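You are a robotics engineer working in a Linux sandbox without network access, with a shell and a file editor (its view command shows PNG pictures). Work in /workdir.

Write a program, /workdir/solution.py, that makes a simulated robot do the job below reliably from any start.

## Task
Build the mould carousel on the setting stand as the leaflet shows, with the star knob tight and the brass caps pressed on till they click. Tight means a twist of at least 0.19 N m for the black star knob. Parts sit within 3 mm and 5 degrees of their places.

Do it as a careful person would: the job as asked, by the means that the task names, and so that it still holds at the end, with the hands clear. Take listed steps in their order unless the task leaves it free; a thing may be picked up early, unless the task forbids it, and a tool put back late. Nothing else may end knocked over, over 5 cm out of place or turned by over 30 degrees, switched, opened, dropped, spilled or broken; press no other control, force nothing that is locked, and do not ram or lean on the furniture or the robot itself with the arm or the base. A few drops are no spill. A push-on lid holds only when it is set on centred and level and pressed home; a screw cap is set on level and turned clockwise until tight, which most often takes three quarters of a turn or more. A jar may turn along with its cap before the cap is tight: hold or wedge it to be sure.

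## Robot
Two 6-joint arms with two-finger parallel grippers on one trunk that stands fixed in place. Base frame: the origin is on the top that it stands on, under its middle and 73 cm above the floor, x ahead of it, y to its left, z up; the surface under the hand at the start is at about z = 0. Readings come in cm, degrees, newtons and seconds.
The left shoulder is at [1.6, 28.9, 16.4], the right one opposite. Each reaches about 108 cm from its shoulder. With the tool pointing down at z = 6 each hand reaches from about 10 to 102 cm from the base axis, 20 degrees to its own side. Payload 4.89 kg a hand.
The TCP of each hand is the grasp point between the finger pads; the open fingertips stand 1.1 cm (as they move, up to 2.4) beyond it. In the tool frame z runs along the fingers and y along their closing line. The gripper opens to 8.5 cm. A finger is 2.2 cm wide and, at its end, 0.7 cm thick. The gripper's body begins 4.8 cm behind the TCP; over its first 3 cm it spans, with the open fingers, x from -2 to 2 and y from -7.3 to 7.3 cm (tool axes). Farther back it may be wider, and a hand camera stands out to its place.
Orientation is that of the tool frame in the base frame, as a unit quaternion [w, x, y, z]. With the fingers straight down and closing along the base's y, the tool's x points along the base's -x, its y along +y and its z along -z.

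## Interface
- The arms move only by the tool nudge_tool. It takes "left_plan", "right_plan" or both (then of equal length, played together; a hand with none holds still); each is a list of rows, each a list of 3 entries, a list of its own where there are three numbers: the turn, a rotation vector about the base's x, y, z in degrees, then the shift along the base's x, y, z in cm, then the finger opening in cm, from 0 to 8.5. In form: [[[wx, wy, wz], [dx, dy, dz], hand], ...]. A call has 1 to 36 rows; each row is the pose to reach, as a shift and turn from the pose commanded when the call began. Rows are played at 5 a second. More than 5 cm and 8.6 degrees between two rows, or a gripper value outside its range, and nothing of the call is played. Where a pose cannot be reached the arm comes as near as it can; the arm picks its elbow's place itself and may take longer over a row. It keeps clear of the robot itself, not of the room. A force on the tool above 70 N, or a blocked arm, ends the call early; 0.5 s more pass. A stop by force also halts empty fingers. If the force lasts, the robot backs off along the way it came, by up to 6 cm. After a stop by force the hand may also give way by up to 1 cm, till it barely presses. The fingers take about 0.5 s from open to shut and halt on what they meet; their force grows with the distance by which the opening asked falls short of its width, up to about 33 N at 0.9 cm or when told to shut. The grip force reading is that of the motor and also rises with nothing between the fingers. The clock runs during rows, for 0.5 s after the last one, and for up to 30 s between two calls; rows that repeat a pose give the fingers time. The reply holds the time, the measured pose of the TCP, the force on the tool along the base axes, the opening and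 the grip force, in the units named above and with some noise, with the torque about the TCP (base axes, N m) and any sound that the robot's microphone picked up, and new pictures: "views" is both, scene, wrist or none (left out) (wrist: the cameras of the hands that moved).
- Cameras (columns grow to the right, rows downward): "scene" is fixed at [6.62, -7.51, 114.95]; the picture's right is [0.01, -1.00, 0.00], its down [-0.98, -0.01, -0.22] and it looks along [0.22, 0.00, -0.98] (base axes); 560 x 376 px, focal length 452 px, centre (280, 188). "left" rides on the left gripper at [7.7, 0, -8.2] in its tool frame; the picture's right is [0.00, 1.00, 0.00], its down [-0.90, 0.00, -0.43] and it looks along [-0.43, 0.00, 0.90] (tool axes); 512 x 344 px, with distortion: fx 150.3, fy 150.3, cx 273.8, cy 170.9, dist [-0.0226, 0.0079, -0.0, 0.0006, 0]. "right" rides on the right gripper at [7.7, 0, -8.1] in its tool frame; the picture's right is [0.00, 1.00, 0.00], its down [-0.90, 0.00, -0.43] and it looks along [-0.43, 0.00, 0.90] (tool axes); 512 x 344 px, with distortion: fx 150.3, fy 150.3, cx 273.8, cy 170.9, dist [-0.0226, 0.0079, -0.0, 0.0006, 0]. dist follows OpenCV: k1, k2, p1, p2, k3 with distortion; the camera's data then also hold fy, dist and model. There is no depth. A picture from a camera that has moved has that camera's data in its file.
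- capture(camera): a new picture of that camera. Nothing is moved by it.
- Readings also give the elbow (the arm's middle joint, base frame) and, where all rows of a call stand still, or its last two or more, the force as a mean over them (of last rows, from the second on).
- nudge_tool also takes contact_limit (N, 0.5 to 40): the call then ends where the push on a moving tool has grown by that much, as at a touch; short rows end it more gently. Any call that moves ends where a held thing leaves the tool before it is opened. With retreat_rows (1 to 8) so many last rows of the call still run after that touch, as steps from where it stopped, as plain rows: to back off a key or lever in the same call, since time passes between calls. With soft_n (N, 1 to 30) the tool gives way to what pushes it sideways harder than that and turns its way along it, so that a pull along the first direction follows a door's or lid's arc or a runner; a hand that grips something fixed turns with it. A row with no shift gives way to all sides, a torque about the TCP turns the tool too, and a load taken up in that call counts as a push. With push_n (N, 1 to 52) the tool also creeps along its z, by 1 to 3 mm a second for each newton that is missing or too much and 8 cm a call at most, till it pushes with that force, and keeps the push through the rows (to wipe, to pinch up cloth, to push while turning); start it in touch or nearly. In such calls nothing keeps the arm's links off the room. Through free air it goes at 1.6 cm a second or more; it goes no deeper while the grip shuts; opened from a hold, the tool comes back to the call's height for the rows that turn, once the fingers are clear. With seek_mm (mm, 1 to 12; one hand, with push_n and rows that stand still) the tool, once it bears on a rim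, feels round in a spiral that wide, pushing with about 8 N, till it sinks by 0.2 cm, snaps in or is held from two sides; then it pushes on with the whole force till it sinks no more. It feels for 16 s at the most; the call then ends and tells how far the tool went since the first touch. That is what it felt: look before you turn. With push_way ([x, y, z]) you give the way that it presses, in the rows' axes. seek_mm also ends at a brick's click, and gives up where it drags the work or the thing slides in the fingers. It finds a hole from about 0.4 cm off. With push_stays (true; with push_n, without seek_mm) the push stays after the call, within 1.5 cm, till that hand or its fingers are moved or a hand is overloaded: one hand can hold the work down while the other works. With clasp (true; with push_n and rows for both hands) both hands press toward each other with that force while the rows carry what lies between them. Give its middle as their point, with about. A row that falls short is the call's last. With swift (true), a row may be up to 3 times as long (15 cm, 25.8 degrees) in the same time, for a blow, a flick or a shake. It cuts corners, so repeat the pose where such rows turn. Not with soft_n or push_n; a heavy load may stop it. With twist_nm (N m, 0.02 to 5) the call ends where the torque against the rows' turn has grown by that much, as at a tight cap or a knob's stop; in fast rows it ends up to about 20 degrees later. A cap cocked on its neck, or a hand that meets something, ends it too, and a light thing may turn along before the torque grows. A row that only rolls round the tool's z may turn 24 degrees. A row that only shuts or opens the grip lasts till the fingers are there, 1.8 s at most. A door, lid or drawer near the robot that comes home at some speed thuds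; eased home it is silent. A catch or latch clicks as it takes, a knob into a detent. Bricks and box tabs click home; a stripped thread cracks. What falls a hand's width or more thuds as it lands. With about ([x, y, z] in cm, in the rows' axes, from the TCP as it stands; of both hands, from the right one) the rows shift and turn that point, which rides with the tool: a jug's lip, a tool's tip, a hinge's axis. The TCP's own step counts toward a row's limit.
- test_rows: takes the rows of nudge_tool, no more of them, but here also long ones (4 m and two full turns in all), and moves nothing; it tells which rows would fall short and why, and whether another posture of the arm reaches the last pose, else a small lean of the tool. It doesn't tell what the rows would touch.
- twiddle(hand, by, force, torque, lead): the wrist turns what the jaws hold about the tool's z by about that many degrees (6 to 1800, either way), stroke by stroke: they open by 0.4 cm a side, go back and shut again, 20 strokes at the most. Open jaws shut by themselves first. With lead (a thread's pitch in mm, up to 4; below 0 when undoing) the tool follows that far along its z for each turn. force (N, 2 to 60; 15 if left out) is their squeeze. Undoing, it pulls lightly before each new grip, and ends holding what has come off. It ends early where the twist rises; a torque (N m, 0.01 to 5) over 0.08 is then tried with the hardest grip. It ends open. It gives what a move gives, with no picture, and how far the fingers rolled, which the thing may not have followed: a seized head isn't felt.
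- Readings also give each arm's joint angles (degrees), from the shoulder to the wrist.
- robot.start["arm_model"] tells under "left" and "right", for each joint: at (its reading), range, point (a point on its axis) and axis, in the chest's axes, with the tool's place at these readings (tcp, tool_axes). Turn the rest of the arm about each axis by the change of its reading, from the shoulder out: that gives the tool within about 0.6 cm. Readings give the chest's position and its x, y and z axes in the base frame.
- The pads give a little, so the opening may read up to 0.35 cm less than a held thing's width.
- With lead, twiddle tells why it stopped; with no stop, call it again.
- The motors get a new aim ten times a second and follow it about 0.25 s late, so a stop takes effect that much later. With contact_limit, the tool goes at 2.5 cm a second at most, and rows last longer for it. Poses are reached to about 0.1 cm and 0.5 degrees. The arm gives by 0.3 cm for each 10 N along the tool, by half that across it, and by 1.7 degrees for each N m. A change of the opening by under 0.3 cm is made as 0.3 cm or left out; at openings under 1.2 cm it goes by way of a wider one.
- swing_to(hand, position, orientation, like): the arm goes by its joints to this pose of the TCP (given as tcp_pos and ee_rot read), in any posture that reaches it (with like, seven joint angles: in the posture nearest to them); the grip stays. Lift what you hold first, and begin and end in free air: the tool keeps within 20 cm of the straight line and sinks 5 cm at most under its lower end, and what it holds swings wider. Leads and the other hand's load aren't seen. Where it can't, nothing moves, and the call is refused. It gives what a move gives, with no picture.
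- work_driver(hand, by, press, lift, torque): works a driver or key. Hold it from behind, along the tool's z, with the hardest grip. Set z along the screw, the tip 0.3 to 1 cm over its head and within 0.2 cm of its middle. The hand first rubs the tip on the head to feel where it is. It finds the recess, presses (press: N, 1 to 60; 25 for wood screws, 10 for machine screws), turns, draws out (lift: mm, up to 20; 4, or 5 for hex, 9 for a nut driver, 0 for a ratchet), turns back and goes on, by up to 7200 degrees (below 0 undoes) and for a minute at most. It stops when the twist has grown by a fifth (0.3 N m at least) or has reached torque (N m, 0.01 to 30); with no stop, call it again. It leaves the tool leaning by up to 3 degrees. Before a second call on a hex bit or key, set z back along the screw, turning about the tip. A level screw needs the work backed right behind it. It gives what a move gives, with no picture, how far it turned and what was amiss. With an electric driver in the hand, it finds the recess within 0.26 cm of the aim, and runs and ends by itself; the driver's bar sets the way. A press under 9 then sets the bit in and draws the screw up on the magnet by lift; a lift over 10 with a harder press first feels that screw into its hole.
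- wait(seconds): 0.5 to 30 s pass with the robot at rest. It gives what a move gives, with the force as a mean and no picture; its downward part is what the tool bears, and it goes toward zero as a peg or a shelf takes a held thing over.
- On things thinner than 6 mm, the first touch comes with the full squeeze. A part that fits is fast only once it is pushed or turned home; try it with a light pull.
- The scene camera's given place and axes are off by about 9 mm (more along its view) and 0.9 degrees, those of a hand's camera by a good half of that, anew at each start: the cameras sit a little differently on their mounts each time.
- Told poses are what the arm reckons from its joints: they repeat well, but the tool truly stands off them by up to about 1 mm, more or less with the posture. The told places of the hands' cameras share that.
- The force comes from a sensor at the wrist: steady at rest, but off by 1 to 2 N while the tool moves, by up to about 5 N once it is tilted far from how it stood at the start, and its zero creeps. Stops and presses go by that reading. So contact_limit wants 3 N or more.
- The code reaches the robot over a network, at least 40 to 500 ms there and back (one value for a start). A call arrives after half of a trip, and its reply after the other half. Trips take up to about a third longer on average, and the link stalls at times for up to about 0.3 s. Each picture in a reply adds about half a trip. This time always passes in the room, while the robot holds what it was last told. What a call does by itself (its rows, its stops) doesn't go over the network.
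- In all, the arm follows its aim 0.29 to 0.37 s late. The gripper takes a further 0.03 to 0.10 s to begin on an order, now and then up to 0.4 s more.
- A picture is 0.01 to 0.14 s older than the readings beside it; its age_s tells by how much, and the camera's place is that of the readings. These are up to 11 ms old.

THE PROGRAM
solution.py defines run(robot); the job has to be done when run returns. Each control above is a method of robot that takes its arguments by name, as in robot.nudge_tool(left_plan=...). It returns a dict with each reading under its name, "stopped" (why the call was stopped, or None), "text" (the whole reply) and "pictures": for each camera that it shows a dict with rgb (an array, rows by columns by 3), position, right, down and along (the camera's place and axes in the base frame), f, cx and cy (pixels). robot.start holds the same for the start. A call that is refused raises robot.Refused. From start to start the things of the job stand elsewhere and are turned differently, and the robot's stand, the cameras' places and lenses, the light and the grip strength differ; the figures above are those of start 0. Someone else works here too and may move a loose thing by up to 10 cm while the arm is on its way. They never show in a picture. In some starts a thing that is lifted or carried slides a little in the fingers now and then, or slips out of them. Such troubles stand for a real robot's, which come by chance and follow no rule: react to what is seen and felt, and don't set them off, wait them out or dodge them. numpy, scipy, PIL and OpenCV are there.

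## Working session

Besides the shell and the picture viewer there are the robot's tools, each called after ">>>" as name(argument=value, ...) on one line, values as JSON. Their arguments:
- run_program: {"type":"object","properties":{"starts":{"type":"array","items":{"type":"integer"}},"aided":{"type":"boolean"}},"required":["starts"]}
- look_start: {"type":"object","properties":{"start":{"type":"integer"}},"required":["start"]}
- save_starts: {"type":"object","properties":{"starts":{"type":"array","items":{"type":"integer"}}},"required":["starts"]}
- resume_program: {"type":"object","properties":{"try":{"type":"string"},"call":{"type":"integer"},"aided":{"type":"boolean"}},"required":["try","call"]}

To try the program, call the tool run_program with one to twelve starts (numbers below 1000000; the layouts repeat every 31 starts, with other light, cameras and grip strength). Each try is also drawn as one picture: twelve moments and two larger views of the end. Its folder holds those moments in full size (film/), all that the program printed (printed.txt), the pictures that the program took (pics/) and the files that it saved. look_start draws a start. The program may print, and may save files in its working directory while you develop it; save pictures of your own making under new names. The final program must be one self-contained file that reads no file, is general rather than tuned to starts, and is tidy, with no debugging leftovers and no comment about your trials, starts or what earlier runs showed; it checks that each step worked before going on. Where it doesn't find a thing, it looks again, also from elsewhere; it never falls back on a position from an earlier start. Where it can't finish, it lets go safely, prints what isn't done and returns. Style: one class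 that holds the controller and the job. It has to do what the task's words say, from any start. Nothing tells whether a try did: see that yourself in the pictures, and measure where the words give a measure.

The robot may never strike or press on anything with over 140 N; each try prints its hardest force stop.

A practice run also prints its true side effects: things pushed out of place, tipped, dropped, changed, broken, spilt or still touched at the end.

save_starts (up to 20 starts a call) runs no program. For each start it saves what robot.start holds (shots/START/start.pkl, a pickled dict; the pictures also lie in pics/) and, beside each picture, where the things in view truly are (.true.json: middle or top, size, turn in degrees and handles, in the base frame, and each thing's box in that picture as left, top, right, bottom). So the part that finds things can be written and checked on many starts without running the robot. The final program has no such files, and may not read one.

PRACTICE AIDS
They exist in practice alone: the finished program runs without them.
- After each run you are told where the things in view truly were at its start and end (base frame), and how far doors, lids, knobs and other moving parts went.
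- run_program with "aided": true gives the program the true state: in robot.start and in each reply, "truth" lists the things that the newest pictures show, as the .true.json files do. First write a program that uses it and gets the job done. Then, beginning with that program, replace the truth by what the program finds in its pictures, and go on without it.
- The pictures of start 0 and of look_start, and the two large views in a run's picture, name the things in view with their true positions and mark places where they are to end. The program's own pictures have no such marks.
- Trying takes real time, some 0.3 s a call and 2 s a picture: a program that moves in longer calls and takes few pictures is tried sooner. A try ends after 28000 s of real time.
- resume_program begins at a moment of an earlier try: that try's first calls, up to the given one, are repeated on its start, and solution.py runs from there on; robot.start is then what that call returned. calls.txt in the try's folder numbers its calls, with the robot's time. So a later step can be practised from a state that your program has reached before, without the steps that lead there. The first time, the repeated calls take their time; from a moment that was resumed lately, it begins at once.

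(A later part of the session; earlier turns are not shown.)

```bash
cd /workdir && cat src/d_move.py src/e_pic.py
```

```text
    # ------------------------------------------------------------------ keeping clear

    def room_distance(self, points):
        """Distance of points to the walls and the leaflet."""
        distance = np.minimum(self.back_wall - points[..., 0], points[..., 1] - self.side_wall)
        if self.leaflet is None:
            return distance
        local = (points - self.leaflet.place) @ self.turn(self.leaflet.yaw * UP)
        slope = np.radians(LEAFLET_SLOPE)
        beyond = np.stack([local[..., 2] * np.cos(slope) - local[..., 0] * np.sin(slope),
                           np.abs(local[..., 1]) - LEAFLET_WIDTH / 2], -1)
        above = local[..., 2] - LEAFLET_LENGTH * np.sin(slope)
        beyond[..., 0] = np.maximum(beyond[..., 0], above)
        outside = np.linalg.norm(np.maximum(beyond, 0), axis=-1)
        return np.minimum(distance, outside + np.minimum(beyond.max(-1), 0) + 0.3)

    def things_distance(self, points, ignore=()):
        """Distance of points to what stands on the table; before the survey, to all it might be."""
        if self.clutter is None:
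            return points[..., 2] - UNSURVEYED_HEIGHT
        distance = np.minimum(self.clutter.query(points, distance_upper_bound=14)[0], 14)
        distance -= 0.7 + 0.1 * np.clip(points[..., 2], 0, 13)
        for x, y, radius, top in self.posts(ignore):
            aside = np.hypot(points[..., 0] - x, points[..., 1] - y) - radius
            above = points[..., 2] - top
            gap = np.hypot(np.maximum(aside, 0), np.maximum(above, 0))
            distance = np.minimum(distance, gap + np.minimum(np.maximum(aside, above), 0))
        return distance

    def clearance(self, hand, joints, opening, ignore=(), load=None, other=PARKED, floor=-9.0):
        """Room to spare, beyond the least margins, for rows of joint angles (-99: out of reach).

        The fingers and their load have to stay over floor, the bulkier links over the table.
        """
        joints = np.atleast_2d(joints)
        result = np.full(len(joints), -99.0)
        reached = np.isfinite(joints).all(1)
        if not reached.any():
            return result
        tcp, axes, arm = self.arm_shape(hand, joints[reached])

        def placed(spheres, origin, frame):
            centres = origin[:, None] + np.einsum("nij,kj->nki", frame, spheres[:, :3])
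            return np.dstack([centres, np.broadcast_to(spheres[:, 3], centres.shape[:2])])

        def apart(a, b):
            between = np.linalg.norm(a[:, :, None, :3] - b[:, None, :, :3], axis=-1)
            return (between - a[:, :, None, 3] - b[:, None, :, 3]).min((1, 2))

        shape = self.hand_spheres(opening)
        gripper = placed(shape if load is None else np.vstack([shape, load]), tcp, axes)
        other_tcp, other_axes, other_arm = self.arm_shape(self.other(hand), other)
        neighbour = np.hstack([other_arm, placed(self.hand_spheres(8.5), other_tcp, other_axes), MAST[None]])
        moving, front = np.hstack([arm[:, 4:], gripper]), np.hstack([arm[:, 28:], gripper])
        solid = gripper[:, :len(shape)]
        bulky = np.hstack([arm[:, 21:], solid[:, shape[:, 3] > 1]])
        result[reached] = np.min([
            (self.room_distance(moving[..., :3]) - moving[..., 3]).min(1) - WALL_MARGIN,
            (self.things_distance(front[..., :3], ignore) - front[..., 3]).min(1) - THING_MARGIN,
            (bulky[..., 2] - bulky[..., 3]).min(1) - THING_MARGIN,
            (gripper[..., 2] - gripper[..., 3]).min(1) - floor,
            apart(moving, neighbour) - ROBOT_MARGIN,
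            apart(front[:, 10:], arm[:, :18]) - OWN_MARGIN,
            apart(solid, arm[:, 21:32]) - OWN_MARGIN], 0)
        return result

    def route(self, hand, goal):
        """Joint waypoints of a free way to the goal, by a lazily checked roadmap."""
        start = self.joints(hand)
        load = self.load_spheres(hand)

        def room(joints):
            return self.clearance(hand, joints, self.opening[hand], load=load,
                                  other=self.joints(self.other(hand)), floor=1.0)

        tcp, axes, _ = self.arm_shape(hand, [start, goal])
        lifts = np.array([2, 5, 9, 14, 20, 30])[:, None] * UP
        nodes = [self.joints_for(hand, tcp[k] + lifts, axes[k]) for k in (0, 1)]
        for k in (0, 1):
            spread = self.random.normal(0, 1, (40, 3)) * self.random.uniform(2, 14, (40, 1))
            spread[:, 2] = np.abs(spread[:, 2])
            nodes.append(self.joints_for(hand, tcp[k] + spread, axes[k]))
        between = start + self.random.uniform(0, 1, (30, 1)) * (goal - start)
        between[:, :3] += self.random.normal(0, 0.35, (30, 3))
        between[:, 3] = between[:, 1] + between[:, 2]
        inside = ((between > JOINT_RANGE[:, 0]) & (between < JOINT_RANGE[:, 1])).all(1)
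        nodes = np.vstack([start, goal, *nodes, between[inside]])
        spare = np.minimum(room(nodes), TRAVEL_MARGIN)
        keep = (spare > min(spare[:2].min(), TRAVEL_MARGIN - 0.01)) | (np.arange(len(nodes)) < 2)
        nodes, spare = nodes[keep], spare[keep]
        places = self.arm_shape(hand, nodes)[0]
        cost = (np.linalg.norm(places[:, None] - places, axis=2) + 3
                + np.linalg.norm((nodes[:, None] - nodes) * [20, 20, 20, 10, 10, 5], axis=2))
        checked = set()
        for _ in range(400):
            before = shortest_path(cost, indices=0, return_predecessors=True)[1]
            if before[1] < 0:
                break
            way = [1]
            while way[-1]:
                way.append(before[way[-1]])
            for a, b in zip(way, way[1:]):
                if (a, b) in checked:
                    continue
                share = np.linspace(0, 1, int(cost[a, b] / 2) + 4)
                gone = np.linalg.norm(places[a] - places[b]) * share
                need = np.minimum(np.minimum(spare[a] + 0.2 * gone, spare[b] + 0.2 * gone[::-1]),
                                  TRAVEL_MARGIN if min(a, b) > 1 else max(spare[a], spare[b]))
                if (room(nodes[a] + share[:, None] * (nodes[b] - nodes[a])) < need - 0.25).any():
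                    cost[a, b] = cost[b, a] = np.inf
                    break
                checked.add((a, b))
            else:
                return nodes[way[::-1]]
        raise Setback(f"no free way for the {hand} arm")

    # ------------------------------------------------------------------ moving

    @staticmethod
    def other(hand):
        return HANDS[1 - HANDS.index(hand)]

    def pose(self, hand):
        w, x, y, z = self.readings[hand + "_ee_rot"]
        return np.array(self.readings[hand + "_tcp_pos"]), Rotation.from_quat([x, y, z, w]).as_matrix()

    def joints(self, hand):
        return np.radians(np.delete(self.readings[hand + "_joint angles"], 2))

    def play(self, hand, rows, **options):
        """Plays rows of (turn, shift) with the hand's present opening."""
        plan = [[[float(v) for v in turn], [float(v) for v in shift], float(self.opening[hand])]
                for turn, shift in rows]
        try:
            self.readings = self.robot.nudge_tool(**{hand + "_plan": plan}, views="none", **options)
        except self.robot.Refused as refusal:
            raise Setback(f"a move was refused: {refusal}") from refusal
        self.clicked |= self.readings.get("heard") == "snap"
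        return self.readings

    def slide(self, hand, shift, turn=(0, 0, 0), step=4.0, rest=1, **options):
        """Moves straight by this shift and turn, in rows no longer than step."""
        count = int(np.ceil(max(np.linalg.norm(shift) / step, np.linalg.norm(turn) / 8, 1)))
        count = min(count, 36 - rest)
        shares = np.minimum(np.arange(1, count + rest + 1) / count, 1)
        return self.play(hand, [(np.multiply(turn, s), np.multiply(shift, s)) for s in shares], **options)

    def lower(self, hand, depth):
        """Goes down by this depth, slowest at both ends; tells whether something was met."""
        shares = (1 - np.cos(np.linspace(0, np.pi, int(np.clip(10 + 2.5 * depth, 6, 35))))) / 2
        rows = [((0, 0, 0), -depth * share * UP) for share in [*shares[1:], 1]]
        return bool(self.play(hand, rows, contact_limit=5)["stopped"])

    def go(self, hand, tcp, axes, within=0.25, step=4.0):
        """Moves straight to a pose near by and corrects until it is reached."""
        for _ in range(4):
            now, now_axes = self.pose(hand)
            shift, turn = tcp - now, self.turn_between(now_axes, axes)
            if np.linalg.norm(shift) < within and np.linalg.norm(turn) < 0.2 + 3 * within:
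                return
            if self.slide(hand, shift, turn, step)["stopped"]:
                raise Setback(self.readings["stopped"])
        if np.linalg.norm(tcp - self.pose(hand)[0]) > 0.3:
            raise Setback(f"the {hand} hand fell short of its pose")

    def follow(self, hand, waypoints):
        """Drives along joint waypoints, in as few calls as the row limits allow."""
        poses = []
        for a, b in zip(waypoints, waypoints[1:]):
            tcp, axes, _ = self.arm_shape(hand, np.linspace(a, b, 30))
            stride = np.linalg.norm(np.diff(tcp, axis=0), axis=1).max() / 4.4
            swing = max(np.linalg.norm(self.turn_between(*pair)) for pair in zip(axes, axes[1:])) / 7.8
            count = int(29 * max(stride, swing)) + 1
            shares = np.minimum(np.arange(1, count + 2) / count, 1)
            poses += zip(*self.arm_shape(hand, a + shares[:, None] * (b - a))[:2])
        while poses:
            now, now_axes = self.pose(hand)
            rows = []
            while poses and len(rows) < 36 and (not rows or np.linalg.norm(rows[-1][0]) < 150):
                tcp, axes = poses.pop(0)
                rows.append((self.turn_between(now_axes, axes), tcp - now))
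            if self.play(hand, rows)["stopped"]:
                raise Setback(self.readings["stopped"])
            now, now_axes = self.pose(hand)
            if np.linalg.norm(tcp - now) > 0.55 or np.linalg.norm(self.turn_between(now_axes, axes)) > 2:
                raise Setback(f"the {hand} arm fell short on its way")

    def parked(self, hand):
        return np.abs(self.joints(hand) - PARKED)[:5].max() < 0.05

    def park(self, hand):
        if not self.parked(hand):
            self.follow(hand, self.route(hand, np.append(PARKED[:5], self.joints(hand)[5] / 2)))

    def travel(self, hand, tcp, axes):
        """Goes to a pose by a free way, with the other arm parked."""
        goal = self.joints_for(hand, tcp, axes)[0]
        if not np.isfinite(goal).all():
            raise Setback(f"a pose is out of the {hand} arm's reach")
        self.park(self.other(hand))
        self.follow(hand, self.route(hand, goal))

    def push(self, hand, force, **options):
        """Creeps along the fingers till the tool pushes with this force."""
        return self.play(hand, [((0, 0, 0), (0, 0, 0))] * (3 if options else 12), push_n=force, **options)

    def set_fingers(self, hand, opening):
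        self.opening[hand] = float(np.clip(opening, 0, 8.5))
        self.slide(hand, (0, 0, 0))

    def go_and_look(self, hand, target, yaw, height):
        """Brings the camera over a spot, as near to the wanted view as it can get; takes a picture."""
        yaws = yaw + np.arange(-180, 180, 20.0)
        offsets = np.vstack([np.zeros(3)] + [r * self.heading(np.arange(0, 360, 45.0)) for r in (5, 10, 17, 26)])
        yaws, offsets = np.repeat(yaws, len(offsets)), np.tile(offsets, (len(yaws), 1))
        order = np.argsort(np.linalg.norm(offsets, axis=1) + 0.15 * np.abs(yaws - yaw))
        places = np.append(target[:2], height) + offsets
        for some in np.array_split(order, 12):
            joints = self.joints_for(hand, places[some], self.tool(yaws[some]))
            free = some[self.clearance(hand, joints, self.opening[hand]) > 1]
            if len(free):
                self.travel(hand, places[free[0]], self.tool(yaws[free[0]]))
                return self.take_picture(hand)
        return None

    # ------------------------------------------------------------------ pictures

    def take_picture(self, hand):
        return self.prepare(hand, self.robot.capture(camera=hand)["pictures"][hand])

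    def prepare(self, camera, data):
        """Wraps a picture with its lens data and its colours measured against the table's."""
        left, _, right = np.linalg.svd(np.stack([data["right"], data["down"], data["along"]], 1))
        picture = SimpleNamespace(
            camera=camera, rgb=data["rgb"], told_place=np.array(data["position"], float),
            told_axes=left @ right, focal=np.array([data["f"], data.get("fy", data["f"])]),
            centre=np.array([data["cx"], data["cy"]]) - 0.5, dist=np.array(data.get("dist", np.zeros(5)), float))
        level = np.log(cv2.GaussianBlur(picture.rgb.astype(np.float32), (0, 0), 1.0) + 4)
        green, blue = level[..., 1] - (level[..., 0] + level[..., 2]) / 2, level[..., 2] - level[..., 0]
        lit = level[..., 1] > np.log(28)
        if camera not in self.table_tint:
            counts, greens, blues = np.histogram2d(green[lit], blue[lit], (60, 70), ((-0.2, 0.4), (-0.5, 0.9)))
            counts = ndimage.gaussian_filter(counts, 1)
            peaks = np.argwhere((counts == ndimage.maximum_filter(counts, 5)) & (counts > 6e-4 * lit.sum()))
            self.table_tint[camera] = greens[peaks[-1, 0]] + 0.005, blues[peaks[-1, 1]] + 0.01
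        picture.green, picture.blue = green - self.table_tint[camera][0], blue - self.table_tint[camera][1]
        picture.table = ((np.abs(picture.green) < 0.055) & (np.abs(picture.blue) < 0.11)
                         & (level[..., 1] > np.log(18)))
        picture.tone = np.sqrt(cv2.GaussianBlur(picture.rgb.astype(np.float32), (0, 0), 0.5) + 1)
        picture.clear = self.past_fingers(picture, self.readings[camera + "_gripper_width"])
        return picture

    def past_fingers(self, picture, opening):
        """The pixels that the gripper does not cover."""
        clear = np.pad(np.ones(np.subtract(picture.rgb.shape[:2], 6), bool), 3)
        tip, half = self.fingertip(opening), opening / 2
        blocks = [(1.3, half - 0.2, half + 1.3, tip + 0.3, tip - 3.8),
                  (1.6, half + 0.3, half + 3.4, tip - 3.3, -6), (2.0, 0, 7.3, -4.0, -6)]
        lean = self.turn([0, -25.5, 0]) @ [[0, -1, 0], [1, 0, 0], [0, 0, 1]]
        in_tool_frame = SimpleNamespace(**{**vars(picture), "told_place": LENS, "told_axes": lean})
        for deep, inner, outer, front, back in blocks:
            for side in (-1, 1):
                clear &= ~self.covered(in_tool_frame, np.array(
                    [[x, side * y, z] for x in (-deep, deep) for y in (inner, outer) for z in (front, back)]))
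        return clear

    def covered(self, picture, corners):
        """The pixels that a convex body with these corners covers."""
        pixels = self.project(picture, corners)
        hull = cv2.convexHull(pixels[pixels[:, 0] > -999].astype(np.int32))
        return cv2.fillConvexPoly(np.zeros(picture.rgb.shape[:2], np.uint8), hull, 1) > 0

    def camera_pose(self, picture, mount=None):
        mount = self.mount[picture.camera] if mount is None else mount
        return picture.told_place + picture.told_axes @ mount[:3], picture.told_axes @ self.turn(mount[3:])

    def project(self, picture, points, mount=None):
        """Pixels (column, row) of points; far off the picture for points beside or behind the lens."""
        place, axes = self.camera_pose(picture, mount)
        local = (points - place) @ axes
        depth = np.maximum(local[..., 2], 0.3 * np.linalg.norm(local, axis=-1) + 1e-6)
        x, y = local[..., 0] / depth, local[..., 1] / depth
        k1, k2, p1, p2, k3 = picture.dist
        r2 = x * x + y * y
        gain = 1 + r2 * (k1 + r2 * (k2 + r2 * k3))
        bent = np.stack([x * gain + 2 * p1 * x * y + p2 * (r2 + 2 * x * x),
                         y * gain + 2 * p2 * x * y + p1 * (r2 + 2 * y * y)], -1)
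        return np.where((depth == local[..., 2])[..., None], bent * picture.focal + picture.centre, -999)

    def back_project(self, picture, pixels, height):
        """The points at this height that these pixels show."""
        place, axes = self.camera_pose(picture)
        flat = ((np.reshape(pixels, (-1, 1, 2)) - picture.centre) / picture.focal).astype(float)
        flat = cv2.undistortPoints(flat, np.eye(3), picture.dist)[:, 0]
        rays = np.column_stack([flat, np.ones(len(flat))]) @ axes.T
        return place + rays * (height - place[2]) / np.minimum(rays[:, 2:], -1e-3)

    @staticmethod
    def sample(image, pixels, outside=0.0):
        """The image's values at these pixels."""
        flat = np.reshape(pixels, (-1, 2)).astype(np.float32)
        padded = np.resize(flat, (len(flat) // 1024 + 1, 1024, 2))
        values = cv2.remap(np.asarray(image, np.float32), padded, None, cv2.INTER_LINEAR,
                           borderValue=(outside,) * 4)
        return values.reshape(-1, *image.shape[2:])[:len(flat)].reshape(pixels.shape[:-1] + image.shape[2:])

    def find_walls(self, pictures):
        """The walls stand at the far and the right edge of the table."""
        xs, ys = np.arange(0, 110, 0.25), np.arange(-130, 20, 0.25)
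        ground = np.stack(np.broadcast_arrays(xs[:, None], ys, 0), -1)
        seen = np.zeros(ground.shape[:2], bool)
        for picture in pictures:
            table = ndimage.binary_opening(picture.table, np.ones((5, 5)))
            place = self.camera_pose(picture)[0]
            near = np.linalg.norm(ground[..., :2] - place[:2], axis=-1) < 1.3 * place[2]
            seen |= near & (self.sample(table, self.project(picture, ground)) > 0.5)
        regions = ndimage.label(seen)[0]
        seen = regions == 1 + np.bincount(regions.ravel())[1:].argmax()
        self.back_wall = xs[np.flatnonzero(seen.sum(1) > 30)[-1]]
        self.side_wall = ys[np.flatnonzero(seen.sum(0) > 60)[0]]
```

```bash
cd /workdir && cat src/f_see.py
```

```text
    # ------------------------------------------------------------------ outlines

    @classmethod
    @cache
    def outline(cls, kind):
        """Points, tangents (anticlockwise from above) and roles of a thing's edges, in its own frame."""
        def loop(radius, z, role, count, centre=np.zeros(3), dip=0.0):
            angles = np.arange(count) * 360 / count + np.array([[0], [0.01]])
            radii = radius - dip * (1 - np.cos(np.radians(6 * angles))) / 2
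            here, onward = centre + z * UP + radii[..., None] * cls.heading(angles)
            return here, onward - here, np.full(count, role)

        def polygon(corners, role, count):
            shares = np.linspace(0.04, 0.96, count)[:, None]
            sides = list(zip(corners, np.roll(corners, -1, 0)))
            return (np.vstack([a + shares * (b - a) for a, b in sides]),
                    np.repeat([b - a for a, b in sides], count, 0), np.full(4 * count, role))

        part = PARTS.get(kind)
        if kind == "leaflet":
            slope = np.radians(LEAFLET_SLOPE)
            rise = LEAFLET_LENGTH * np.array([np.cos(slope), 0, np.sin(slope)])
            half = np.array([0, LEAFLET_WIDTH / 2, 0])
            loops = [polygon(np.array([half, -half, rise - half, rise + half]), MARK, 30)]
        elif kind == "stand":
            corners = part.foot * cls.heading(np.arange(45, 360, 90.0))
            loops = [polygon(corners + part.height * UP, TOP_EDGE, 14), polygon(corners, BOTTOM_EDGE, 7),
                     loop(DISC_RADIUS, DISC_TOP, MARK, 48)]
        elif kind == "plate":
            loops = [loop(part.top, part.height, TOP_EDGE, 72), loop(part.foot, 0, BOTTOM_EDGE, 24),
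                     loop(0.95, HUB_HEIGHT, MARK, 16)]
            loops += [loop(0.33, part.height, MARK, 16, INDEX_CIRCLE * cls.heading(a)) for a in FIFTHS + 36]
        elif kind == "knob":
            loops = [loop(part.top, KNOB_RIM, TOP_EDGE, 72, dip=KNOB_DIP),
                     loop(part.foot, KNOB_UNDERSIDE, BOTTOM_EDGE, 72, dip=KNOB_DIP),
                     loop(KNOB_HUB, 0, UNDER_MARK, 24), loop(STUD_RADIUS, 0, UNDER_MARK, 12)]
        else:
            loops = [loop(part.top, CAP_RIM if kind == "cap" else part.height, TOP_EDGE, 48),
                     loop(part.foot - 0.06, 0.08, BOTTOM_EDGE, 32), loop(part.bore or PIN_RADIUS, 0, UNDER_MARK, 12)]
            if part.bore:
                loops.append(loop(part.bore, part.height, MARK, 24 if part.bore > 0.5 else 12))
        points, tangents, roles = (np.concatenate(column) for column in zip(*loops))
        return points, tangents / np.linalg.norm(tangents, axis=1, keepdims=True), roles

    def flanks(self, foot, radius, flare, heights, eye):
        """Points and tangents of the two lines that bound an upright cone or rod, as seen from eye."""
        x, y, z = eye - foot
        cosine = (radius - flare * z) / max(np.hypot(x, y), 1e-6)
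        sides = [-1, 1] if abs(cosine) < 1 else []
        angles = np.arctan2(y, x) + np.repeat(sides, len(heights)) * np.arccos(np.clip(cosine, -1, 1))
        outward = self.heading(np.degrees(angles))
        tangents = UP - flare * outward
        return foot + radius * outward + np.tile(heights, len(sides))[:, None] * tangents, tangents

    def visible_edges(self, kind, eye):
        """Points, tangents, roles and silhouette flags of the edges that face an eye, in the thing's own frame."""
        if kind == "carousel":
            pieces = [self.visible_edges("plate", eye)]
            for thing in self.fitted:
                if thing.pin is not None:
                    offset = (PIN_CIRCLE * self.heading(FIFTHS[thing.pin])
                              + (PARTS[thing.kind].seat - PARTS["plate"].seat) * UP)
                    points, *rest = self.visible_edges(thing.kind, eye - offset)
                    pieces.append((points + offset, *rest))
            return [np.concatenate(column) for column in zip(*pieces)]
        part = PARTS.get(kind)
        flare = (part.foot - part.top) / part.height if kind == "cup" else 0.0
        points, tangents, roles = self.outline(kind)
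        side = ((np.cross(tangents, UP) + flare * UP) * (eye - points)).sum(1) > 0
        face = (eye[2] > points[:, 2]) == np.isin(roles, (TOP_EDGE, MARK))
        rim = np.isin(roles, (TOP_EDGE, BOTTOM_EDGE))
        shown = face | (side & rim) | (kind == "leaflet")
        pieces = [(points[shown], tangents[shown], roles[shown], (rim & (face != side))[shown])]
        rods = []
        if kind == "plate":
            rods = [(foot, PIN_RADIUS, np.arange(0.8, 5, 0.6)) for foot in PIN_CIRCLE * self.heading(FIFTHS)]
        elif kind in ("sleeve", "cup", "cap"):
            rods = [(np.zeros(3), part.foot, np.arange(0.25, part.height - 0.2, 0.3))]
        for foot, radius, heights in rods:
            points, tangents = self.flanks(foot, radius, flare, heights, eye)
            pieces.append((points, tangents, np.full(len(points), FLANK), np.full(len(points), kind != "plate")))
        return [np.concatenate(column) for column in zip(*pieces)]

    def trace(self, picture, kind, place, axes):
        """The edges that a picture can show of a thing at this pose: own points, pixels, outward normals."""
        own, tangents, roles, silhouette = self.visible_edges(kind, (self.camera_pose(picture)[0] - place) @ axes)
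        points = place + own @ axes.T
        pixels = self.project(picture, points)
        along = self.project(picture, points + 0.01 * tangents @ axes.T) - pixels
        normals = along[:, ::-1] * [-1, 1] / (np.linalg.norm(along, axis=1, keepdims=True) + 1e-9)
        normals *= np.sign((normals * (pixels - self.project(picture, points.mean(0)))).sum(1, keepdims=True))
        shown = self.sample(picture.clear, pixels) > 0.5
        return SimpleNamespace(own=own[shown], pixels=pixels[shown], normals=normals[shown],
                               silhouette=silhouette[shown], roles=roles[shown], share=shown.mean())

    def edge_strength(self, picture, pixels, normals, reach=0.7):
        """How sharply the colour changes across these edge points, from 0 to 1."""
        inner, outer = (self.sample(picture.tone, pixels + side * reach * normals) for side in (-1, 1))
        step = np.linalg.norm(inner - outer, axis=-1)
        return step / (step + 2.0)

    def fit(self, pictures, kind, place, axes, moves):
        """The pose near the given one whose outline lies best on the pictures' edges.

        Each row of moves is a shift and a turn: the largest change that is tried in that way.
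        """
        moves = np.array(moves, float)
        ticks = {1: 21, 2: 11, 3: 9, 4: 7}[len(moves)]
        grid = np.stack(np.meshgrid(*[np.linspace(-1, 1, ticks)] * len(moves)), -1).reshape(-1, len(moves))
        for _ in range(9):
            changes = grid @ moves
            places, frames = place + changes[:, :3], self.turn(changes[:, 3:]) @ axes
            score, widest = -1e-6 * np.abs(grid).sum(1), 0.0
            for picture in pictures:
                edges = self.trace(picture, kind, place, axes)
                if len(edges.own) < 8:
                    continue
                pixels = self.project(picture, places[:, None] + edges.own @ frames.transpose(0, 2, 1))
                across = np.abs(((pixels - edges.pixels) * edges.normals).sum(-1))
                stride = np.median(across.max(0)) / (ticks - 1)
                score += self.edge_strength(picture, pixels, edges.normals, np.clip(stride, 0.7, 6)).sum(1)
                widest = max(widest, stride)
            place, axes = places[score.argmax()], frames[score.argmax()]
            if widest < 0.04:
                break
            moves *= 2.8 / (ticks - 1)
        return place, axes

    def fit_resting(self, pictures, kind, place, yaw, span, swing=0.0, tilt=0):
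        """Place and yaw of a thing at this tilt, searched within span and swing."""
        axes = self.frame(yaw, tilt)
        lever = PARTS[kind].height / 2 * axes[:, 2] if tilt else np.zeros(3)
        moves = [[span, 0, 0, 0, 0, 0], [0, span, 0, 0, 0, 0]]
        if swing:
            moves.append([*np.cross(lever, np.radians(swing) * UP), 0, 0, swing])
        place, axes = self.fit(pictures, kind, place, axes, moves)
        return place, self.yaw_of(axes)

    @staticmethod
    def coloured(picture, kind):
        low_green, high_green, low_blue, high_blue = PARTS[kind].colour
        return ((picture.green > low_green) & (picture.green < high_green)
                & (picture.blue > low_blue) & (picture.blue < high_blue))

    def face(self, thing):
        """Points on a thing's top face, or within its body when it has fallen."""
        part = PARTS[thing.kind]
        own = (part.height * (0.7 if thing.tilt else 1) * UP
               + (part.top + part.bore) / 2 * self.heading(np.arange(0, 360, 20.0)))
        return thing.place + own @ self.frame(thing.yaw, thing.tilt).T

    def looks_like(self, picture, thing, expected=False):
        """Whether the picture shows this thing; an expected one may be hemmed in."""
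        kind, part, place, axes = thing.kind, PARTS[thing.kind], thing.place, self.frame(thing.yaw, thing.tilt)
        edges = self.trace(picture, kind, place, axes)
        if edges.share < (0.6 if expected else 0.8):
            return False
        pixels, normals = edges.pixels[edges.silhouette], edges.normals[edges.silhouette]
        colour = self.coloured(picture, kind)
        band = max(2.8, 0.3 * picture.focal[0] / np.linalg.norm(place - self.camera_pose(picture)[0]))
        face, around = self.project(picture, self.face(thing)), pixels + band * normals
        if not (self.sample(colour, face).mean() > (0.5 if expected else 0.7)
                and self.sample(colour, pixels - 1.5 * normals).mean() > (0.35 if expected else 0.5)
                and self.sample(picture.table, around).mean() > (0.25 if expected else 0.55)
                and self.sample(colour, around).mean() < (0.6 if expected else 0.3)
                and np.median(self.edge_strength(picture, pixels, normals)) > 0.17):
            return False
        bright = picture.tone.mean(2)
        shade = np.log(np.median(self.sample(bright, pixels - 1.5 * normals))
                       / np.median(self.sample(bright, pixels + 2 * band * normals)))
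        if thing.tilt:
            return kind != "knob" or shade < -0.08
        middle = self.project(picture, place + part.height * UP + 0.1 * self.heading(FIFTHS))
        hole = np.log(np.median(self.sample(bright, face)) / self.sample(bright, middle).mean())
        if kind == "knob":
            lobed = self.match(picture, kind, place, axes, TOP_EDGE) - self.match(
                picture, kind, place, self.frame(thing.yaw + 30), TOP_EDGE)
            return shade < -0.08 and hole < 0.08 and lobed > 0.075
        if part.bore:
            dark = hole > 0.04 or kind == "collar" or self.sample(colour, middle).mean() < 0.6
            return dark and self.match(picture, kind, place, axes, MARK) > 0.2
        return {"plate": shade > 0.05, "stand": shade < 0.05}.get(kind, True)

    def likeness(self, pictures, thing):
        """How well a thing's whole outline, and the table just outside it, agree with the pictures."""
        total = 0.0
        for picture in pictures:
            edges = self.trace(picture, thing.kind, thing.place, self.frame(thing.yaw, thing.tilt))
            if edges.silhouette.any():
                pixels, normals = edges.pixels[edges.silhouette], edges.normals[edges.silhouette]
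                outside, inside = (self.sample(picture.table, pixels + side * normals).mean() for side in (2, -2))
                total += self.edge_strength(picture, edges.pixels, edges.normals).mean() + 0.3 * (outside - inside)
        return total

    def match(self, picture, kind, place, axes, role):
        """The mean strength of the picture's edges under these edges of a thing."""
        edges = self.trace(picture, kind, place, axes)
        strength = self.edge_strength(picture, edges.pixels, edges.normals)[edges.roles == role]
        return strength.mean() if len(strength) else 0.0

    def spot(self, picture, kinds, lost=()):
        """The things of these kinds that the picture shows on the table; lost kinds may have fallen over."""
        lens, cell = self.camera_pose(picture)[0], 0.25
        reach = min(1.2 * lens[2] + 10, 50)
        xs = np.arange(max(lens[0] - reach, -8), min(lens[0] + reach, self.back_wall + 3), cell)
        ys = np.arange(max(lens[1] - reach, self.side_wall - 3), lens[1] + reach, cell)
        found = []

        def worth_a_look(kind, spot):
            return (np.linalg.norm(spot[:2] - lens[:2]) < reach - 4 and not self.hidden(picture, spot, kind)
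                    and all(one.kind != kind or np.linalg.norm(self.middle(one) - spot) > 2 for one in found))

        for kind in kinds:
            for thing in self.loose:
                if thing.kind == kind and thing.votes > 1 and worth_a_look(kind, self.middle(thing)):
                    seen = self.settle([picture], kind, self.middle(thing), thing.tilt, [thing.yaw])
                    if self.looks_like(picture, seen, np.linalg.norm(seen.place - thing.place) < 0.6):
                        found.append(seen)
            part = PARTS[kind]
            ground = np.stack(np.broadcast_arrays(xs[:, None], ys, 0.65 * part.height), -1)
            colour = self.sample(self.coloured(picture, kind) & picture.clear, self.project(picture, ground))
            radius = part.top + 0.7 if kind == "stand" else (part.foot + part.top) / 2
            half = int((radius + 1.2) / cell)
            away = cell * np.hypot(*np.mgrid[-half:half + 1, -half:half + 1])
            body = (away < 0.9 * radius) & (away > max(part.bore if part.height < 2 else 0, radius - 2.5))
            around = (away > radius + 0.4) & (away < radius + 1.2)
            response = cv2.filter2D(colour, -1, body / body.sum() - around / around.sum(),
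                                    borderType=cv2.BORDER_CONSTANT)
            peaks = (response == ndimage.maximum_filter(response, 15)) & (response > 0.4)
            for spot in ground[peaks] * [1, 1, 0]:
                if worth_a_look(kind, spot):
                    fits = [self.settle([picture], kind, spot, tilt)
                            for tilt in [0, *(FALLEN.get(kind, ()) if kind in lost else ())]]
                    fits = [seen for seen in fits if self.looks_like(picture, seen)]
                    found += sorted(fits, key=lambda seen: -self.likeness([picture], seen))[:1]
        for seen in found:
            seen.picture, seen.distance = picture, np.linalg.norm(seen.place - lens)
        return found

    def settle(self, pictures, kind, spot, tilt=0, yaws=range(0, 360, 40)):
        """The thing of this kind and tilt that fits the pictures best, with its middle about over spot."""
        lying, fits = 0 < tilt < 180, []
        for yaw in yaws if lying else [0.0]:
            place = self.foot_for(kind, spot, yaw, tilt)
            span = 0.5 + 0.15 * PARTS[kind].height + 0.6 * (kind == "stand")
            swing = 22 if lying else {"knob": 30, "stand": 45}.get(kind, 0)
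            if kind == "plate":
                place = self.fit_resting(pictures, kind, place, yaw, 1.5)[0]
                yaw = self.yaw_of(self.fit(pictures, kind, place, np.eye(3), [[0, 0, 0, 0, 0, 36]])[1])
                span, swing = 0.2, 3
            place, yaw = self.fit_resting(pictures, kind, place, yaw, span, swing, tilt)
            fits.append(SimpleNamespace(kind=kind, place=place, yaw=yaw, tilt=tilt))
        return max(fits, key=lambda seen: self.likeness(pictures, seen)) if lying else fits[0]

    def hidden(self, picture, place, kind):
        """Whether the leaflet or the carousel is between the camera and this place."""
        lens = self.camera_pose(picture)[0]
        sight = np.linspace(place + PARTS[kind].height * UP, lens, 60)
        if self.leaflet is not None and (self.room_distance(sight) < 0).any():
            return True
        if self.stand is None:
            return False
        return any(((np.hypot(sight[:, 0] - x, sight[:, 1] - y) < radius) & (sight[:, 2] < top)).any()
                   for x, y, radius, top in self.posts(self.loose) if radius > 1 and top > 1)
```

```bash
cd /workdir && cat src/g_world.py
```

```text
    # ------------------------------------------------------------------ what stands where

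    @staticmethod
    def group(sightings, within):
        """Sorts sightings into lists that each show one thing, the nearest sighting first."""
        groups = []
        for sighting in sorted(sightings, key=lambda one: one.distance):
            for group in groups:
                if group[0].kind == sighting.kind and np.linalg.norm(group[0].place - sighting.place) < within:
                    group.append(sighting)
                    break
            else:
                groups.append([sighting])
        return groups

    def calibrate(self, hand, sightings):
        """Finds how a camera sits on its mount, from the same parts seen in many of its pictures."""
        sightings = [one for one in sightings if one.picture.camera == hand]
        for within in (2.6, 1.2, 0.6):
            for one in sightings:
                one.pixel = self.project(one.picture, one.place + PARTS[one.kind].height * UP)
            groups = [group for group in self.group(sightings, within)
                      if len(group) > 1 and PARTS[group[0].kind].bore]
            heights = [PARTS[group[0].kind].height for group in groups]

            def misfit(values):
                tops = np.column_stack([values[6:].reshape(-1, 2), heights])
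                return np.concatenate([0.3 * values[:6]] + [
                    self.project(one.picture, top, values[:6]) - one.pixel
                    for group, top in zip(groups, tops) for one in group])

            first = np.concatenate([self.mount[hand]] + [group[0].place[:2] for group in groups])
            self.mount[hand] = least_squares(misfit, first, loss="cauchy", f_scale=within / 3, max_nfev=20).x[:6]
            for one in sightings:
                place = self.back_project(one.picture, one.pixel, PARTS[one.kind].height)[0] * [1, 1, 0]
                one.place = self.fit_resting([one.picture], one.kind, place, one.yaw, 0.25)[0]

    def find_leaflet(self, pictures):
        """Place and yaw of the leaflet that leans behind the stand, or None."""
        slope = np.radians(LEAFLET_SLOPE)
        rise = np.array([np.cos(slope), 0, np.sin(slope)])
        half = LEAFLET_WIDTH / 2
        rim = np.array([[0, y, 0] for y in np.linspace(-half + 1, half - 1, 12)]
                       + [length * rise + [0, y, 0] for y in (-half, half) for length in np.arange(2, 24, 4)])
        inward = np.array([rise] * 12 + [[0, 1, 0]] * 6 + [[0, -1, 0]] * 6)
        x, y, yaw = (v.ravel() for v in np.meshgrid(
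            np.arange(6, 30, 1.0), np.arange(-16, 17, 1.0), np.arange(-15, 16, 3.0)))
        places, frames = self.stand.place + np.column_stack([x, y, 0 * x]), self.turn(yaw[:, None] * UP)
        score = 0.0
        for picture in pictures:
            paper = ~picture.table & picture.clear & (picture.tone.mean(2) > np.median(picture.tone))
            inner, outer = (self.project(picture, places[:, None] + (rim + side * inward) @ frames.transpose(0, 2, 1))
                            for side in (1.0, -1.0))
            score += (self.sample(paper, inner) * self.sample(picture.table, outer)).sum(1)
        if score.max() < 20:
            return None
        place, yaw = self.fit_resting(pictures, "leaflet", places[score.argmax()], yaw[score.argmax()], 1.0, 3.0)
        return SimpleNamespace(place=place, yaw=yaw)

    def carve(self, picture):
        """Strikes out the space through which the picture shows the bare table."""
        points = self.unseen_origin + np.argwhere(self.unseen)
        rays = points - self.camera_pose(picture)[0]
        lengths = np.linalg.norm(rays, axis=1)
        bare = ndimage.binary_closing(picture.table, np.ones((2, 2))) & picture.clear
        gap = self.sample(ndimage.distance_transform_edt(bare), self.project(picture, points))
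        self.unseen[self.unseen] = (gap < 1 + 0.55 * picture.focal[0] / lengths) | (rays[:, 2] > -0.35 * lengths)

    def map_clutter(self):
        """Whatever may stand on the table and is neither a part nor the stand, the leaflet or the robot."""
        ground = self.unseen_origin + np.insert(np.indices(self.unseen.shape[:2]), 2, 0, 0).transpose(1, 2, 0)
        known = [(*SHOULDER[:2] * MIRROR[hand][:2], 15) for hand in HANDS] + [(0, 0, 11)]
        known += [(*self.middle(thing)[:2], self.extent(thing)[0] + 1.8) for thing in self.loose + [self.stand]]
        self.unseen[self.room_distance(ground) < 2.5] = False
        for x, y, radius in known:
            self.unseen[np.hypot(ground[..., 0] - x, ground[..., 1] - y) < radius] = False
        self.unseen = np.logical_and.accumulate(self.unseen, axis=2)
        self.clutter = cKDTree(np.vstack([self.unseen_origin + np.argwhere(self.unseen), -99 * UP]))

    def posts(self, ignore=()):
        """Upright cylinders (x, y, radius, top) that cover the stand and the parts."""
        x, y, _ = self.stand.place
        posts = [(x, y, *self.extent(self.stand)), (x, y, DISC_RADIUS, DISC_TOP),
                 (x, y, SPINDLE_RADIUS, SPINDLE_TOP), (x, y, STUD_RADIUS, STUD_TOP),
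                 (*(self.stand.place + INDEX_CIRCLE * self.heading(self.stand.index))[:2], 0.25, INDEX_TOP)]
        for thing in self.loose + self.fitted:
            if any(thing is other for other in ignore):
                continue
            x, y, _ = self.middle(thing) if thing.tilt else thing.place
            radius, top = self.extent(thing)
            if thing.kind == "cup" and not thing.tilt:
                posts.append((x, y, (radius + PARTS["cup"].top) / 2, top))
                top -= PARTS["cup"].height / 2
            posts.append((x, y, radius, top))
            if thing.kind == "plate":
                posts.append((x, y, HUB_RADIUS, thing.place[2] + HUB_HEIGHT))
                posts += [(*pin[:2], PIN_RADIUS, thing.place[2] + PIN_HEIGHT)
                          for pin in thing.place + PIN_CIRCLE * self.heading(thing.yaw + FIFTHS)]
        return posts

    def notice(self, picture, lost=()):
        """Brings the list of loose parts up to date with a picture; gives the parts that it shows."""
        shown = []
        kinds = [kind for kind in COUNTS if sum(thing.kind == kind for thing in self.fitted) < COUNTS[kind]]
        for seen in self.spot(picture, kinds, lost):
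            near = [thing for thing in self.loose if thing.kind == seen.kind
                    and np.linalg.norm(self.middle(thing) - self.middle(seen)) < 1.6 * PARTS[thing.kind].foot]
            thing = near[0] if near else SimpleNamespace(kind=seen.kind, votes=0, tilt=None)
            if not near:
                self.loose.append(thing)
            if thing.tilt != seen.tilt:
                thing.tilt, thing.distance, thing.doubtful = seen.tilt, np.inf, True
            if (seen.distance < max(thing.distance, 22)
                    or np.linalg.norm(thing.place - seen.place) > 0.025 * seen.distance):
                thing.place, thing.yaw, thing.distance = seen.place, seen.yaw, seen.distance
            thing.votes = max(thing.votes, 0) + (2 if seen.distance < 27 else 1)
            shown.append(thing)
        self.loose = [thing for thing in self.loose
                      if any(thing is other for other in shown) or not self.gone(picture, thing)]
        self.map_clutter()
        return shown

    def gone(self, picture, thing):
        """Whether the picture shows bare table where this part was."""
        return self.sample(picture.table & picture.clear, self.project(picture, self.face(thing))).mean() > 0.6

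    def find_index_pin(self, pictures):
        """The direction from the spindle to the red pin, which stands square to the stand's foot."""
        angles = self.stand.yaw + np.arange(0, 360, 45.0)
        points = (self.stand.place + INDEX_CIRCLE * self.heading(angles)[:, None]
                  + np.linspace(DISC_TOP + 0.4, INDEX_TOP - 0.2, 5)[:, None] * UP)
        redness = sum(self.sample(-(picture.green + picture.blue / 2) * picture.clear,
                                  self.project(picture, points)).mean(1) for picture in pictures)
        return angles[redness.argmax()]

    def gather(self, sightings):
        """Takes the stand and the loose parts from the sightings of many pictures."""
        things = [SimpleNamespace(kind=group[0].kind, place=np.median([one.place for one in group[:5]], 0),
                                  yaw=group[0].yaw, tilt=0, distance=group[0].distance, votes=len(group),
                                  doubtful=len(group) < 3)
                  for group in self.group(sightings, 1.5)]
        things.sort(key=lambda thing: -thing.votes)
        self.loose = []
        for thing in things:
            if thing.kind == "stand":
                self.stand = self.stand or SimpleNamespace(**vars(thing), index=0.0)
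            elif self.missing(thing.kind) > 0:
                if all(np.linalg.norm(thing.place - other.place) > 2.2 for other in self.loose):
                    self.loose.append(thing)

    def missing(self, kind):
        return COUNTS[kind] - sum(thing.kind == kind and thing.votes > 0 for thing in self.loose + self.fitted)

    def survey(self):
        """Looks over the whole table from above, then at the stand from close by with each hand."""
        pictures = [self.prepare(hand, self.robot.start["pictures"][hand]) for hand in HANDS]
        self.find_walls(pictures)
        for hand, x, from_wall, yaw in SURVEY_VIEWS:
            y = self.side_wall + from_wall if from_wall else SHOULDER[1] + 14
            pictures.append(self.go_and_look(hand, [x, y], yaw, UNSURVEYED_HEIGHT + 5))
        pictures = [picture for picture in pictures if picture]
        sightings = [one for picture in pictures[2:] for one in self.spot(picture, PARTS)]
        for hand in HANDS:
            self.calibrate(hand, sightings)
        self.gather(sightings)
        if self.stand is None:
            raise Setback("the setting stand was not found")
        self.find_walls(pictures)
        self.leaflet = self.find_leaflet(pictures[2:])
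        self.unseen_origin = np.array([-5, self.side_wall + 1, 0.6])
        self.unseen = np.ones((int(self.back_wall + 5), int(90 - self.side_wall), int(UNSURVEYED_HEIGHT)), bool)
        for picture in pictures:
            self.carve(picture)
        self.map_clutter()
        close = {}
        for hand in HANDS:
            close[hand] = self.circle(hand, self.stand.place, STUD_TOP + 6)
            sightings += [one for picture in close[hand] for one in self.spot(picture, COUNTS)]
            self.calibrate(hand, sightings)
        self.gather(sightings)
        for hand in HANDS:
            self.spindle[hand], self.stand.yaw = self.fit_resting(
                close[hand], "stand", self.stand.place, self.stand.yaw, 0.6, 3.0)
        self.stand.place = np.mean(list(self.spindle.values()), 0)
        self.stand.index = self.find_index_pin(close["left"] + close["right"])

    def circle(self, hand, spot, height):
        """Pictures of a spot from three sides, so that the camera's errors cancel."""
        pictures = [self.go_and_look(hand, spot, yaw, height) for yaw in (-120, 0, 120)]
        return [picture for picture in pictures if picture]

    def looker(self, spot):
        """The hand that is best placed to look at a spot."""
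        return min(HANDS, key=lambda hand: 12 * self.parked(hand)
                   + abs(np.linalg.norm(spot[:2] - (SHOULDER * MIRROR[hand])[:2]) - 55))

    def examine(self, thing):
        """Finds from three sides whether a part is there, and whether it stands, lies or is upside down."""
        kind, spot = thing.kind, self.middle(thing)
        pictures = self.circle(self.looker(spot), spot, PARTS[kind].hold + self.rise(kind) + 5)
        fits = [self.settle(pictures, kind, spot, tilt) for tilt in [0, *FALLEN.get(kind, ())]]
        best = max(fits, key=lambda seen: self.likeness(pictures, seen))
        agreeing = sum(self.looks_like(picture, best, True) for picture in pictures)
        vars(thing).update(vars(best), distance=20.0, doubtful=False, votes=4 * (agreeing > 1))
        self.note("examined", kind, thing.place, thing.yaw, thing.tilt, agreeing, np.array([self.likeness(pictures, seen) for seen in fits]))

    def settle_doubts(self):
        """Examines the doubtful parts, as long as some of their kind are not accounted for."""
        for thing in sorted(self.loose, key=lambda one: -one.votes):
            if thing.doubtful and COUNTS[thing.kind] > sum(
                    one.kind == thing.kind and one.votes > 0 and not one.doubtful for one in self.loose + self.fitted):
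                self.examine(thing)
        sure = [thing for thing in self.loose if thing.votes > 0 and not thing.doubtful]
        self.loose = sure + [thing for thing in self.loose if all(
            np.linalg.norm(self.middle(thing) - self.middle(one)) > self.extent(one)[0] + 1 for one in sure)]

    def search(self, kind, near):
        """Looks for a part of this kind round a place, then ever farther from it, until one more is known."""
        missing = self.missing(kind)
        xs, ys = np.arange(8, self.back_wall, 24), np.arange(self.side_wall + 12, self.stand.place[1] + 55, 24)
        spots = np.stack(np.meshgrid(xs, ys), -1).reshape(-1, 2)
        spots = spots[np.argsort(np.linalg.norm(spots - near[:2], axis=1))]
        for index, spot in enumerate([near[:2]] * 3 + list(spots)):
            picture = self.go_and_look(self.looker(spot), spot, 120.0 * index + self.random.uniform(0, 60), 21)
            if picture:
                self.carve(picture)
                self.notice(picture, [kind])
            missing = max(missing, self.missing(kind))
            if self.missing(kind) < missing:
                return
```

```bash
cd /workdir && cat src/h_pick.py
```

```text
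    # ------------------------------------------------------------------ taking and carrying

    def load_spheres(self, hand):
        """Spheres in the tool frame that cover what the hand holds, or None."""
        if self.held is None or self.held.hand != hand:
            return None
        part = PARTS[self.held.thing.kind]
        size = min(max(part.height / 2, 0.7), 1.2)
        rim = (part.foot - 0.7 * size) * self.heading(np.linspace(0, 360, int(4 * part.foot) + 1)[1:])
        centres = np.vstack([rim + z * UP for z in np.arange(0.6 * size, part.height + 0.1, 1.4 * size)])
        if self.held.thing.kind == "plate":
            centres = np.vstack([centres, 0.45 * rim + 0.4 * UP]
                                + [PIN_CIRCLE * self.heading(FIFTHS) + z * UP for z in (2.5, 4.5, 6.5)])
        return np.column_stack([self.held.offset + centres @ self.held.axes.T, np.full(len(centres), size)])

    def grip_point(self, kind, axes):
        """Where a part's foot lies in the tool frame when it is taken standing, with these tool axes."""
        part, lean = PARTS[kind], axes[..., 2, 0]
        along = -FINGER_HALF_WIDTH * np.clip(1.5 * lean, -0.8, 0.8)
        drop = part.hold + np.abs(lean) * (FINGER_HALF_WIDTH - np.abs(along))
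        tip = np.stack([along, 0 * along, self.fingertip(part.width) + 0 * along], -1)
        return tip - drop[..., None] * axes[..., 2, :]

    def turning_grip(self, kind, tilts, pitches):
        """Where a fallen part's foot lies in the tool frame, for fingers that clear the table at both tilts."""
        angles = np.radians(np.stack(pitches, -1))
        ups = np.stack([np.sin(angles), -np.cos(angles)], -1)
        heights = (ups[..., 1] * self.fingertip(PARTS[kind].width) - FINGER_HALF_WIDTH * np.abs(ups[..., 0])
                   + [np.subtract(*self.posture(kind, tilt)) for tilt in tilts])
        return np.insert(np.linalg.solve(ups, heights[..., None])[..., 0], 1, 0.0, axis=-1)

    @staticmethod
    def rise(kind):
        """How far over its grip the hand looks at a part."""
        return (PIN_HEIGHT if kind == "plate" else PARTS[kind].height) - PARTS[kind].hold + 3.5

    def rate(self, hand, tcp, axes, opening, lifts, ignore, load=None):
        """The cost of rows of poses that the hand has to rise from by these lifts; inf where it can't."""
        joints = self.joints_for(hand, tcp, axes)
        spare = np.where(np.isfinite(joints).all(1), 1.2, -1.0)
        for lift in lifts:
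            free = spare > 0
            raised = self.joints_for(hand, tcp[free] + lift * UP, axes[free])
            spare[free] = np.minimum(spare[free], self.clearance(hand, raised, opening, ignore, load))
        stretch = np.maximum(0.6 - joints[:, 2], 0)
        return np.where(spare > 0, 3 * (1.2 - spare) + 0.3 * np.abs(joints[:, 5]) + 4 * stretch, np.inf)

    def best_grip(self, hand, thing, leaning, liked=None, finely=False):
        """The best way for this hand to take a part, and the tilt and the tool's pitch at which to put it down.

        A fallen part is taken so that a change of pitch stands it up, or lays it down if it is upside down.
        """
        kind, tilt = thing.kind, thing.tilt
        period = 180 if 0 < tilt < 180 else {"plate": 36, "knob": 60}.get(kind, 5 if finely else 15)
        turns, pitches = (v.ravel() for v in np.meshgrid(
            np.arange(0, 360, period), TURNING_PITCHES if tilt or finely else PITCHES if leaning else [0]))
        axes = self.tool(thing.yaw + turns, pitches)
        yaws, after, goal, feet = thing.yaw + 0 * turns, pitches, 0, thing.place
        if tilt:
            goal = min(FALLEN[kind]) if tilt == 180 else 0
            backward = pitches > TURNING_PITCHES.mean() if tilt == 180 or kind == "sleeve" else turns == 0
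            yaws = thing.yaw + turns + np.where(backward, 0, 180)
            after = pitches + np.where(backward, goal - tilt, tilt - goal)
            offsets = self.turning_grip(kind, (tilt, goal), (pitches, after))
            feet = self.foot_for(kind, self.middle(thing), yaws, tilt)
        else:
            offsets = self.grip_point(kind, axes)
        turnable = (np.abs(after - TURNING_PITCHES.mean()) <= np.ptp(TURNING_PITCHES) / 2) | (not tilt)
        tcp = feet - np.einsum("nij,nj->ni", axes, offsets)
        cost = self.rate(hand, tcp, axes, PARTS[kind].width + 2 * FINGER_GAP,
                         np.linspace(0.2, self.rise(kind), 4), [thing])
        cost += np.abs(pitches + after - 2 * TURNING_PITCHES.mean() * bool(tilt)) / 24 + 6 * ~turnable
        for bumped_tcp, bumped_axes in self.bumps:
            cost += 9 * ((np.linalg.norm(tcp - bumped_tcp, axis=1) < 3) & (np.abs(axes - bumped_axes).max((1, 2)) < 0.5))
        if liked is not None:
            cost -= 1.5 * (np.abs(axes - liked).max((1, 2)) < 0.1)
        best = cost.argmin()
        if np.isinf(cost[best]) and leaning and not finely:
            return self.best_grip(hand, thing, leaning, liked, True)
        return SimpleNamespace(cost=cost[best], tcp=tcp[best], axes=axes[best], yaw=yaws[best], offset=offsets[best],
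                               tilt=goal if turnable[best] else tilt, pitch=(after if turnable[best] else pitches)[best])

    def take(self, hand, thing, leaning):
        """Looks at a part from close above, takes it and lifts it."""
        kind, width, lift, liked = thing.kind, PARTS[thing.kind].width, self.rise(thing.kind) * UP, None
        for _ in range(4):
            grip = self.best_grip(hand, thing, leaning, liked)
            if np.isinf(grip.cost):
                raise Setback(f"no room to take the {kind}")
            tcp, axes = self.pose(hand)
            if liked is not None and np.linalg.norm(grip.tcp + lift - tcp) < 1.2 and np.abs(grip.axes - axes).max() < 0.1:
                break
            self.opening[hand] = width + 2 * FINGER_GAP
            self.last_seen = thing.place
            self.travel(hand, grip.tcp + lift, grip.axes)
            if not any(thing is shown for shown in self.notice(self.take_picture(hand))) or thing.doubtful:
                thing.votes -= 4
                raise Setback(f"the {kind} is not where it was seen")
            liked = grip.axes
        else:
            raise Setback(f"the {kind} does not keep its place")
        self.go(hand, grip.tcp + lift, grip.axes, 0.1)
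        if self.lower(hand, self.pose(hand)[0][2] - grip.tcp[2]):
            self.slide(hand, lift)
            thing.votes -= 2
            self.bumps.append((grip.tcp, grip.axes))
            raise Setback(f"the fingers met something on the way to the {kind}")
        self.set_fingers(hand, width - 1.3)
        if not self.gripping(hand, kind):
            self.set_fingers(hand, width + 2 * FINGER_GAP)
            self.slide(hand, lift)
            thing.votes -= 2
            raise Setback(f"the fingers did not close on the {kind}")
        picture = self.take_picture(hand)
        tcp, axes = self.pose(hand)
        place = np.append((tcp + axes @ grip.offset)[:2], thing.place[2])
        swing = 4.0 if kind in ("plate", "knob") and not thing.tilt else 0.0
        place, yaw = self.fit_resting([picture], kind, place, grip.yaw, 0.25, swing, thing.tilt)
        seen = axes.T @ (place - tcp)
        self.held = SimpleNamespace(hand=hand, thing=thing, offset=seen * [1, 0, 1], aside=seen[1], tilt=grip.tilt,
                                    pitch=grip.pitch, axes=axes.T @ self.frame(yaw, thing.tilt), seating=None)
        self.loose = [other for other in self.loose if other is not thing]
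        if self.slide(hand, lift, step=2.0)["stopped"] or not self.gripping(hand, kind):
            raise Setback(f"the {kind} did not come up with the hand")

    def gripping(self, hand, kind):
        return -0.6 < self.readings[hand + "_gripper_width"] - PARTS[kind].width < 0.65

    def foot(self):
        """Where the held part's foot is."""
        tcp, axes = self.pose(self.held.hand)
        return tcp + axes @ self.held.offset

    def let_go(self, lift):
        """Opens the fingers and rises; gives the part, at the place where it was left."""
        hand, thing = self.held.hand, self.held.thing
        thing.place, thing.yaw = self.foot(), self.yaw_of(self.pose(hand)[1] @ self.held.axes)
        self.held = None
        self.set_fingers(hand, PARTS[thing.kind].width + 1.2)
        self.slide(hand, lift * UP, step=2.5)
        return thing

    def free_spots(self, kind, near):
        """Places on the table with room round them for a part and a hand, the nearest and roomiest first."""
        xs, ys = np.arange(14, self.back_wall - 10, 3.0), np.arange(self.side_wall + 12, 50, 3.0)
        spots = np.stack(np.broadcast_arrays(xs[:, None], ys, 0.0), -1).reshape(-1, 3)
        room = np.minimum(self.things_distance(spots + 0.3 * UP), self.room_distance(spots) - 4) - PARTS[kind].foot
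        headroom = np.minimum(self.things_distance(spots + 12 * UP), self.room_distance(spots + 12 * UP))
        free = (room > 1.5) & (np.linalg.norm(spots - self.stand.place, axis=1) > CLEAR_RADIUS + 3)
        cost = np.linalg.norm(spots - near, axis=1) - 6 * np.minimum(room, 5) - 5 * np.minimum(headroom, 11)
        return spots[free][np.argsort(cost[free])]

    def set_aside(self, taker):
        """Puts the held part on the table, as upright as the grip allows, where this hand can take it well."""
        hand, kind, tilt = self.held.hand, self.held.thing.kind, self.held.tilt
        lift, rest = self.rise(kind), self.posture(kind, tilt)[0]
        axes = self.tool(np.arange(0, 360, 20.0), self.held.pitch)
        for spot in self.free_spots(kind, self.foot() * [1, 1, 0])[:150]:
            tcp = spot + rest * UP - axes @ self.held.offset
            cost = self.rate(hand, tcp, axes, PARTS[kind].width + 1.2, (0.5, lift), ())
            there = SimpleNamespace(kind=kind, place=spot + rest * UP, tilt=tilt,
                                    yaw=self.yaw_of(axes[cost.argmin()] @ self.held.axes))
            if cost.min() < 4 and self.best_grip(taker, there, False).cost < 2:
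                break
        else:
            raise Setback(f"no free spot for the {kind}")
        self.travel(hand, tcp[cost.argmin()] + lift * UP, axes[cost.argmin()])
        self.lower(hand, self.foot()[2] - rest + 0.1)
        if not self.gripping(hand, kind):
            raise Setback(f"the {kind} has left the fingers")
        thing = self.let_go(lift)
        thing.place[2], thing.distance, thing.doubtful, thing.tilt = rest, np.inf, bool(thing.tilt), tilt
        self.loose.append(thing)
```

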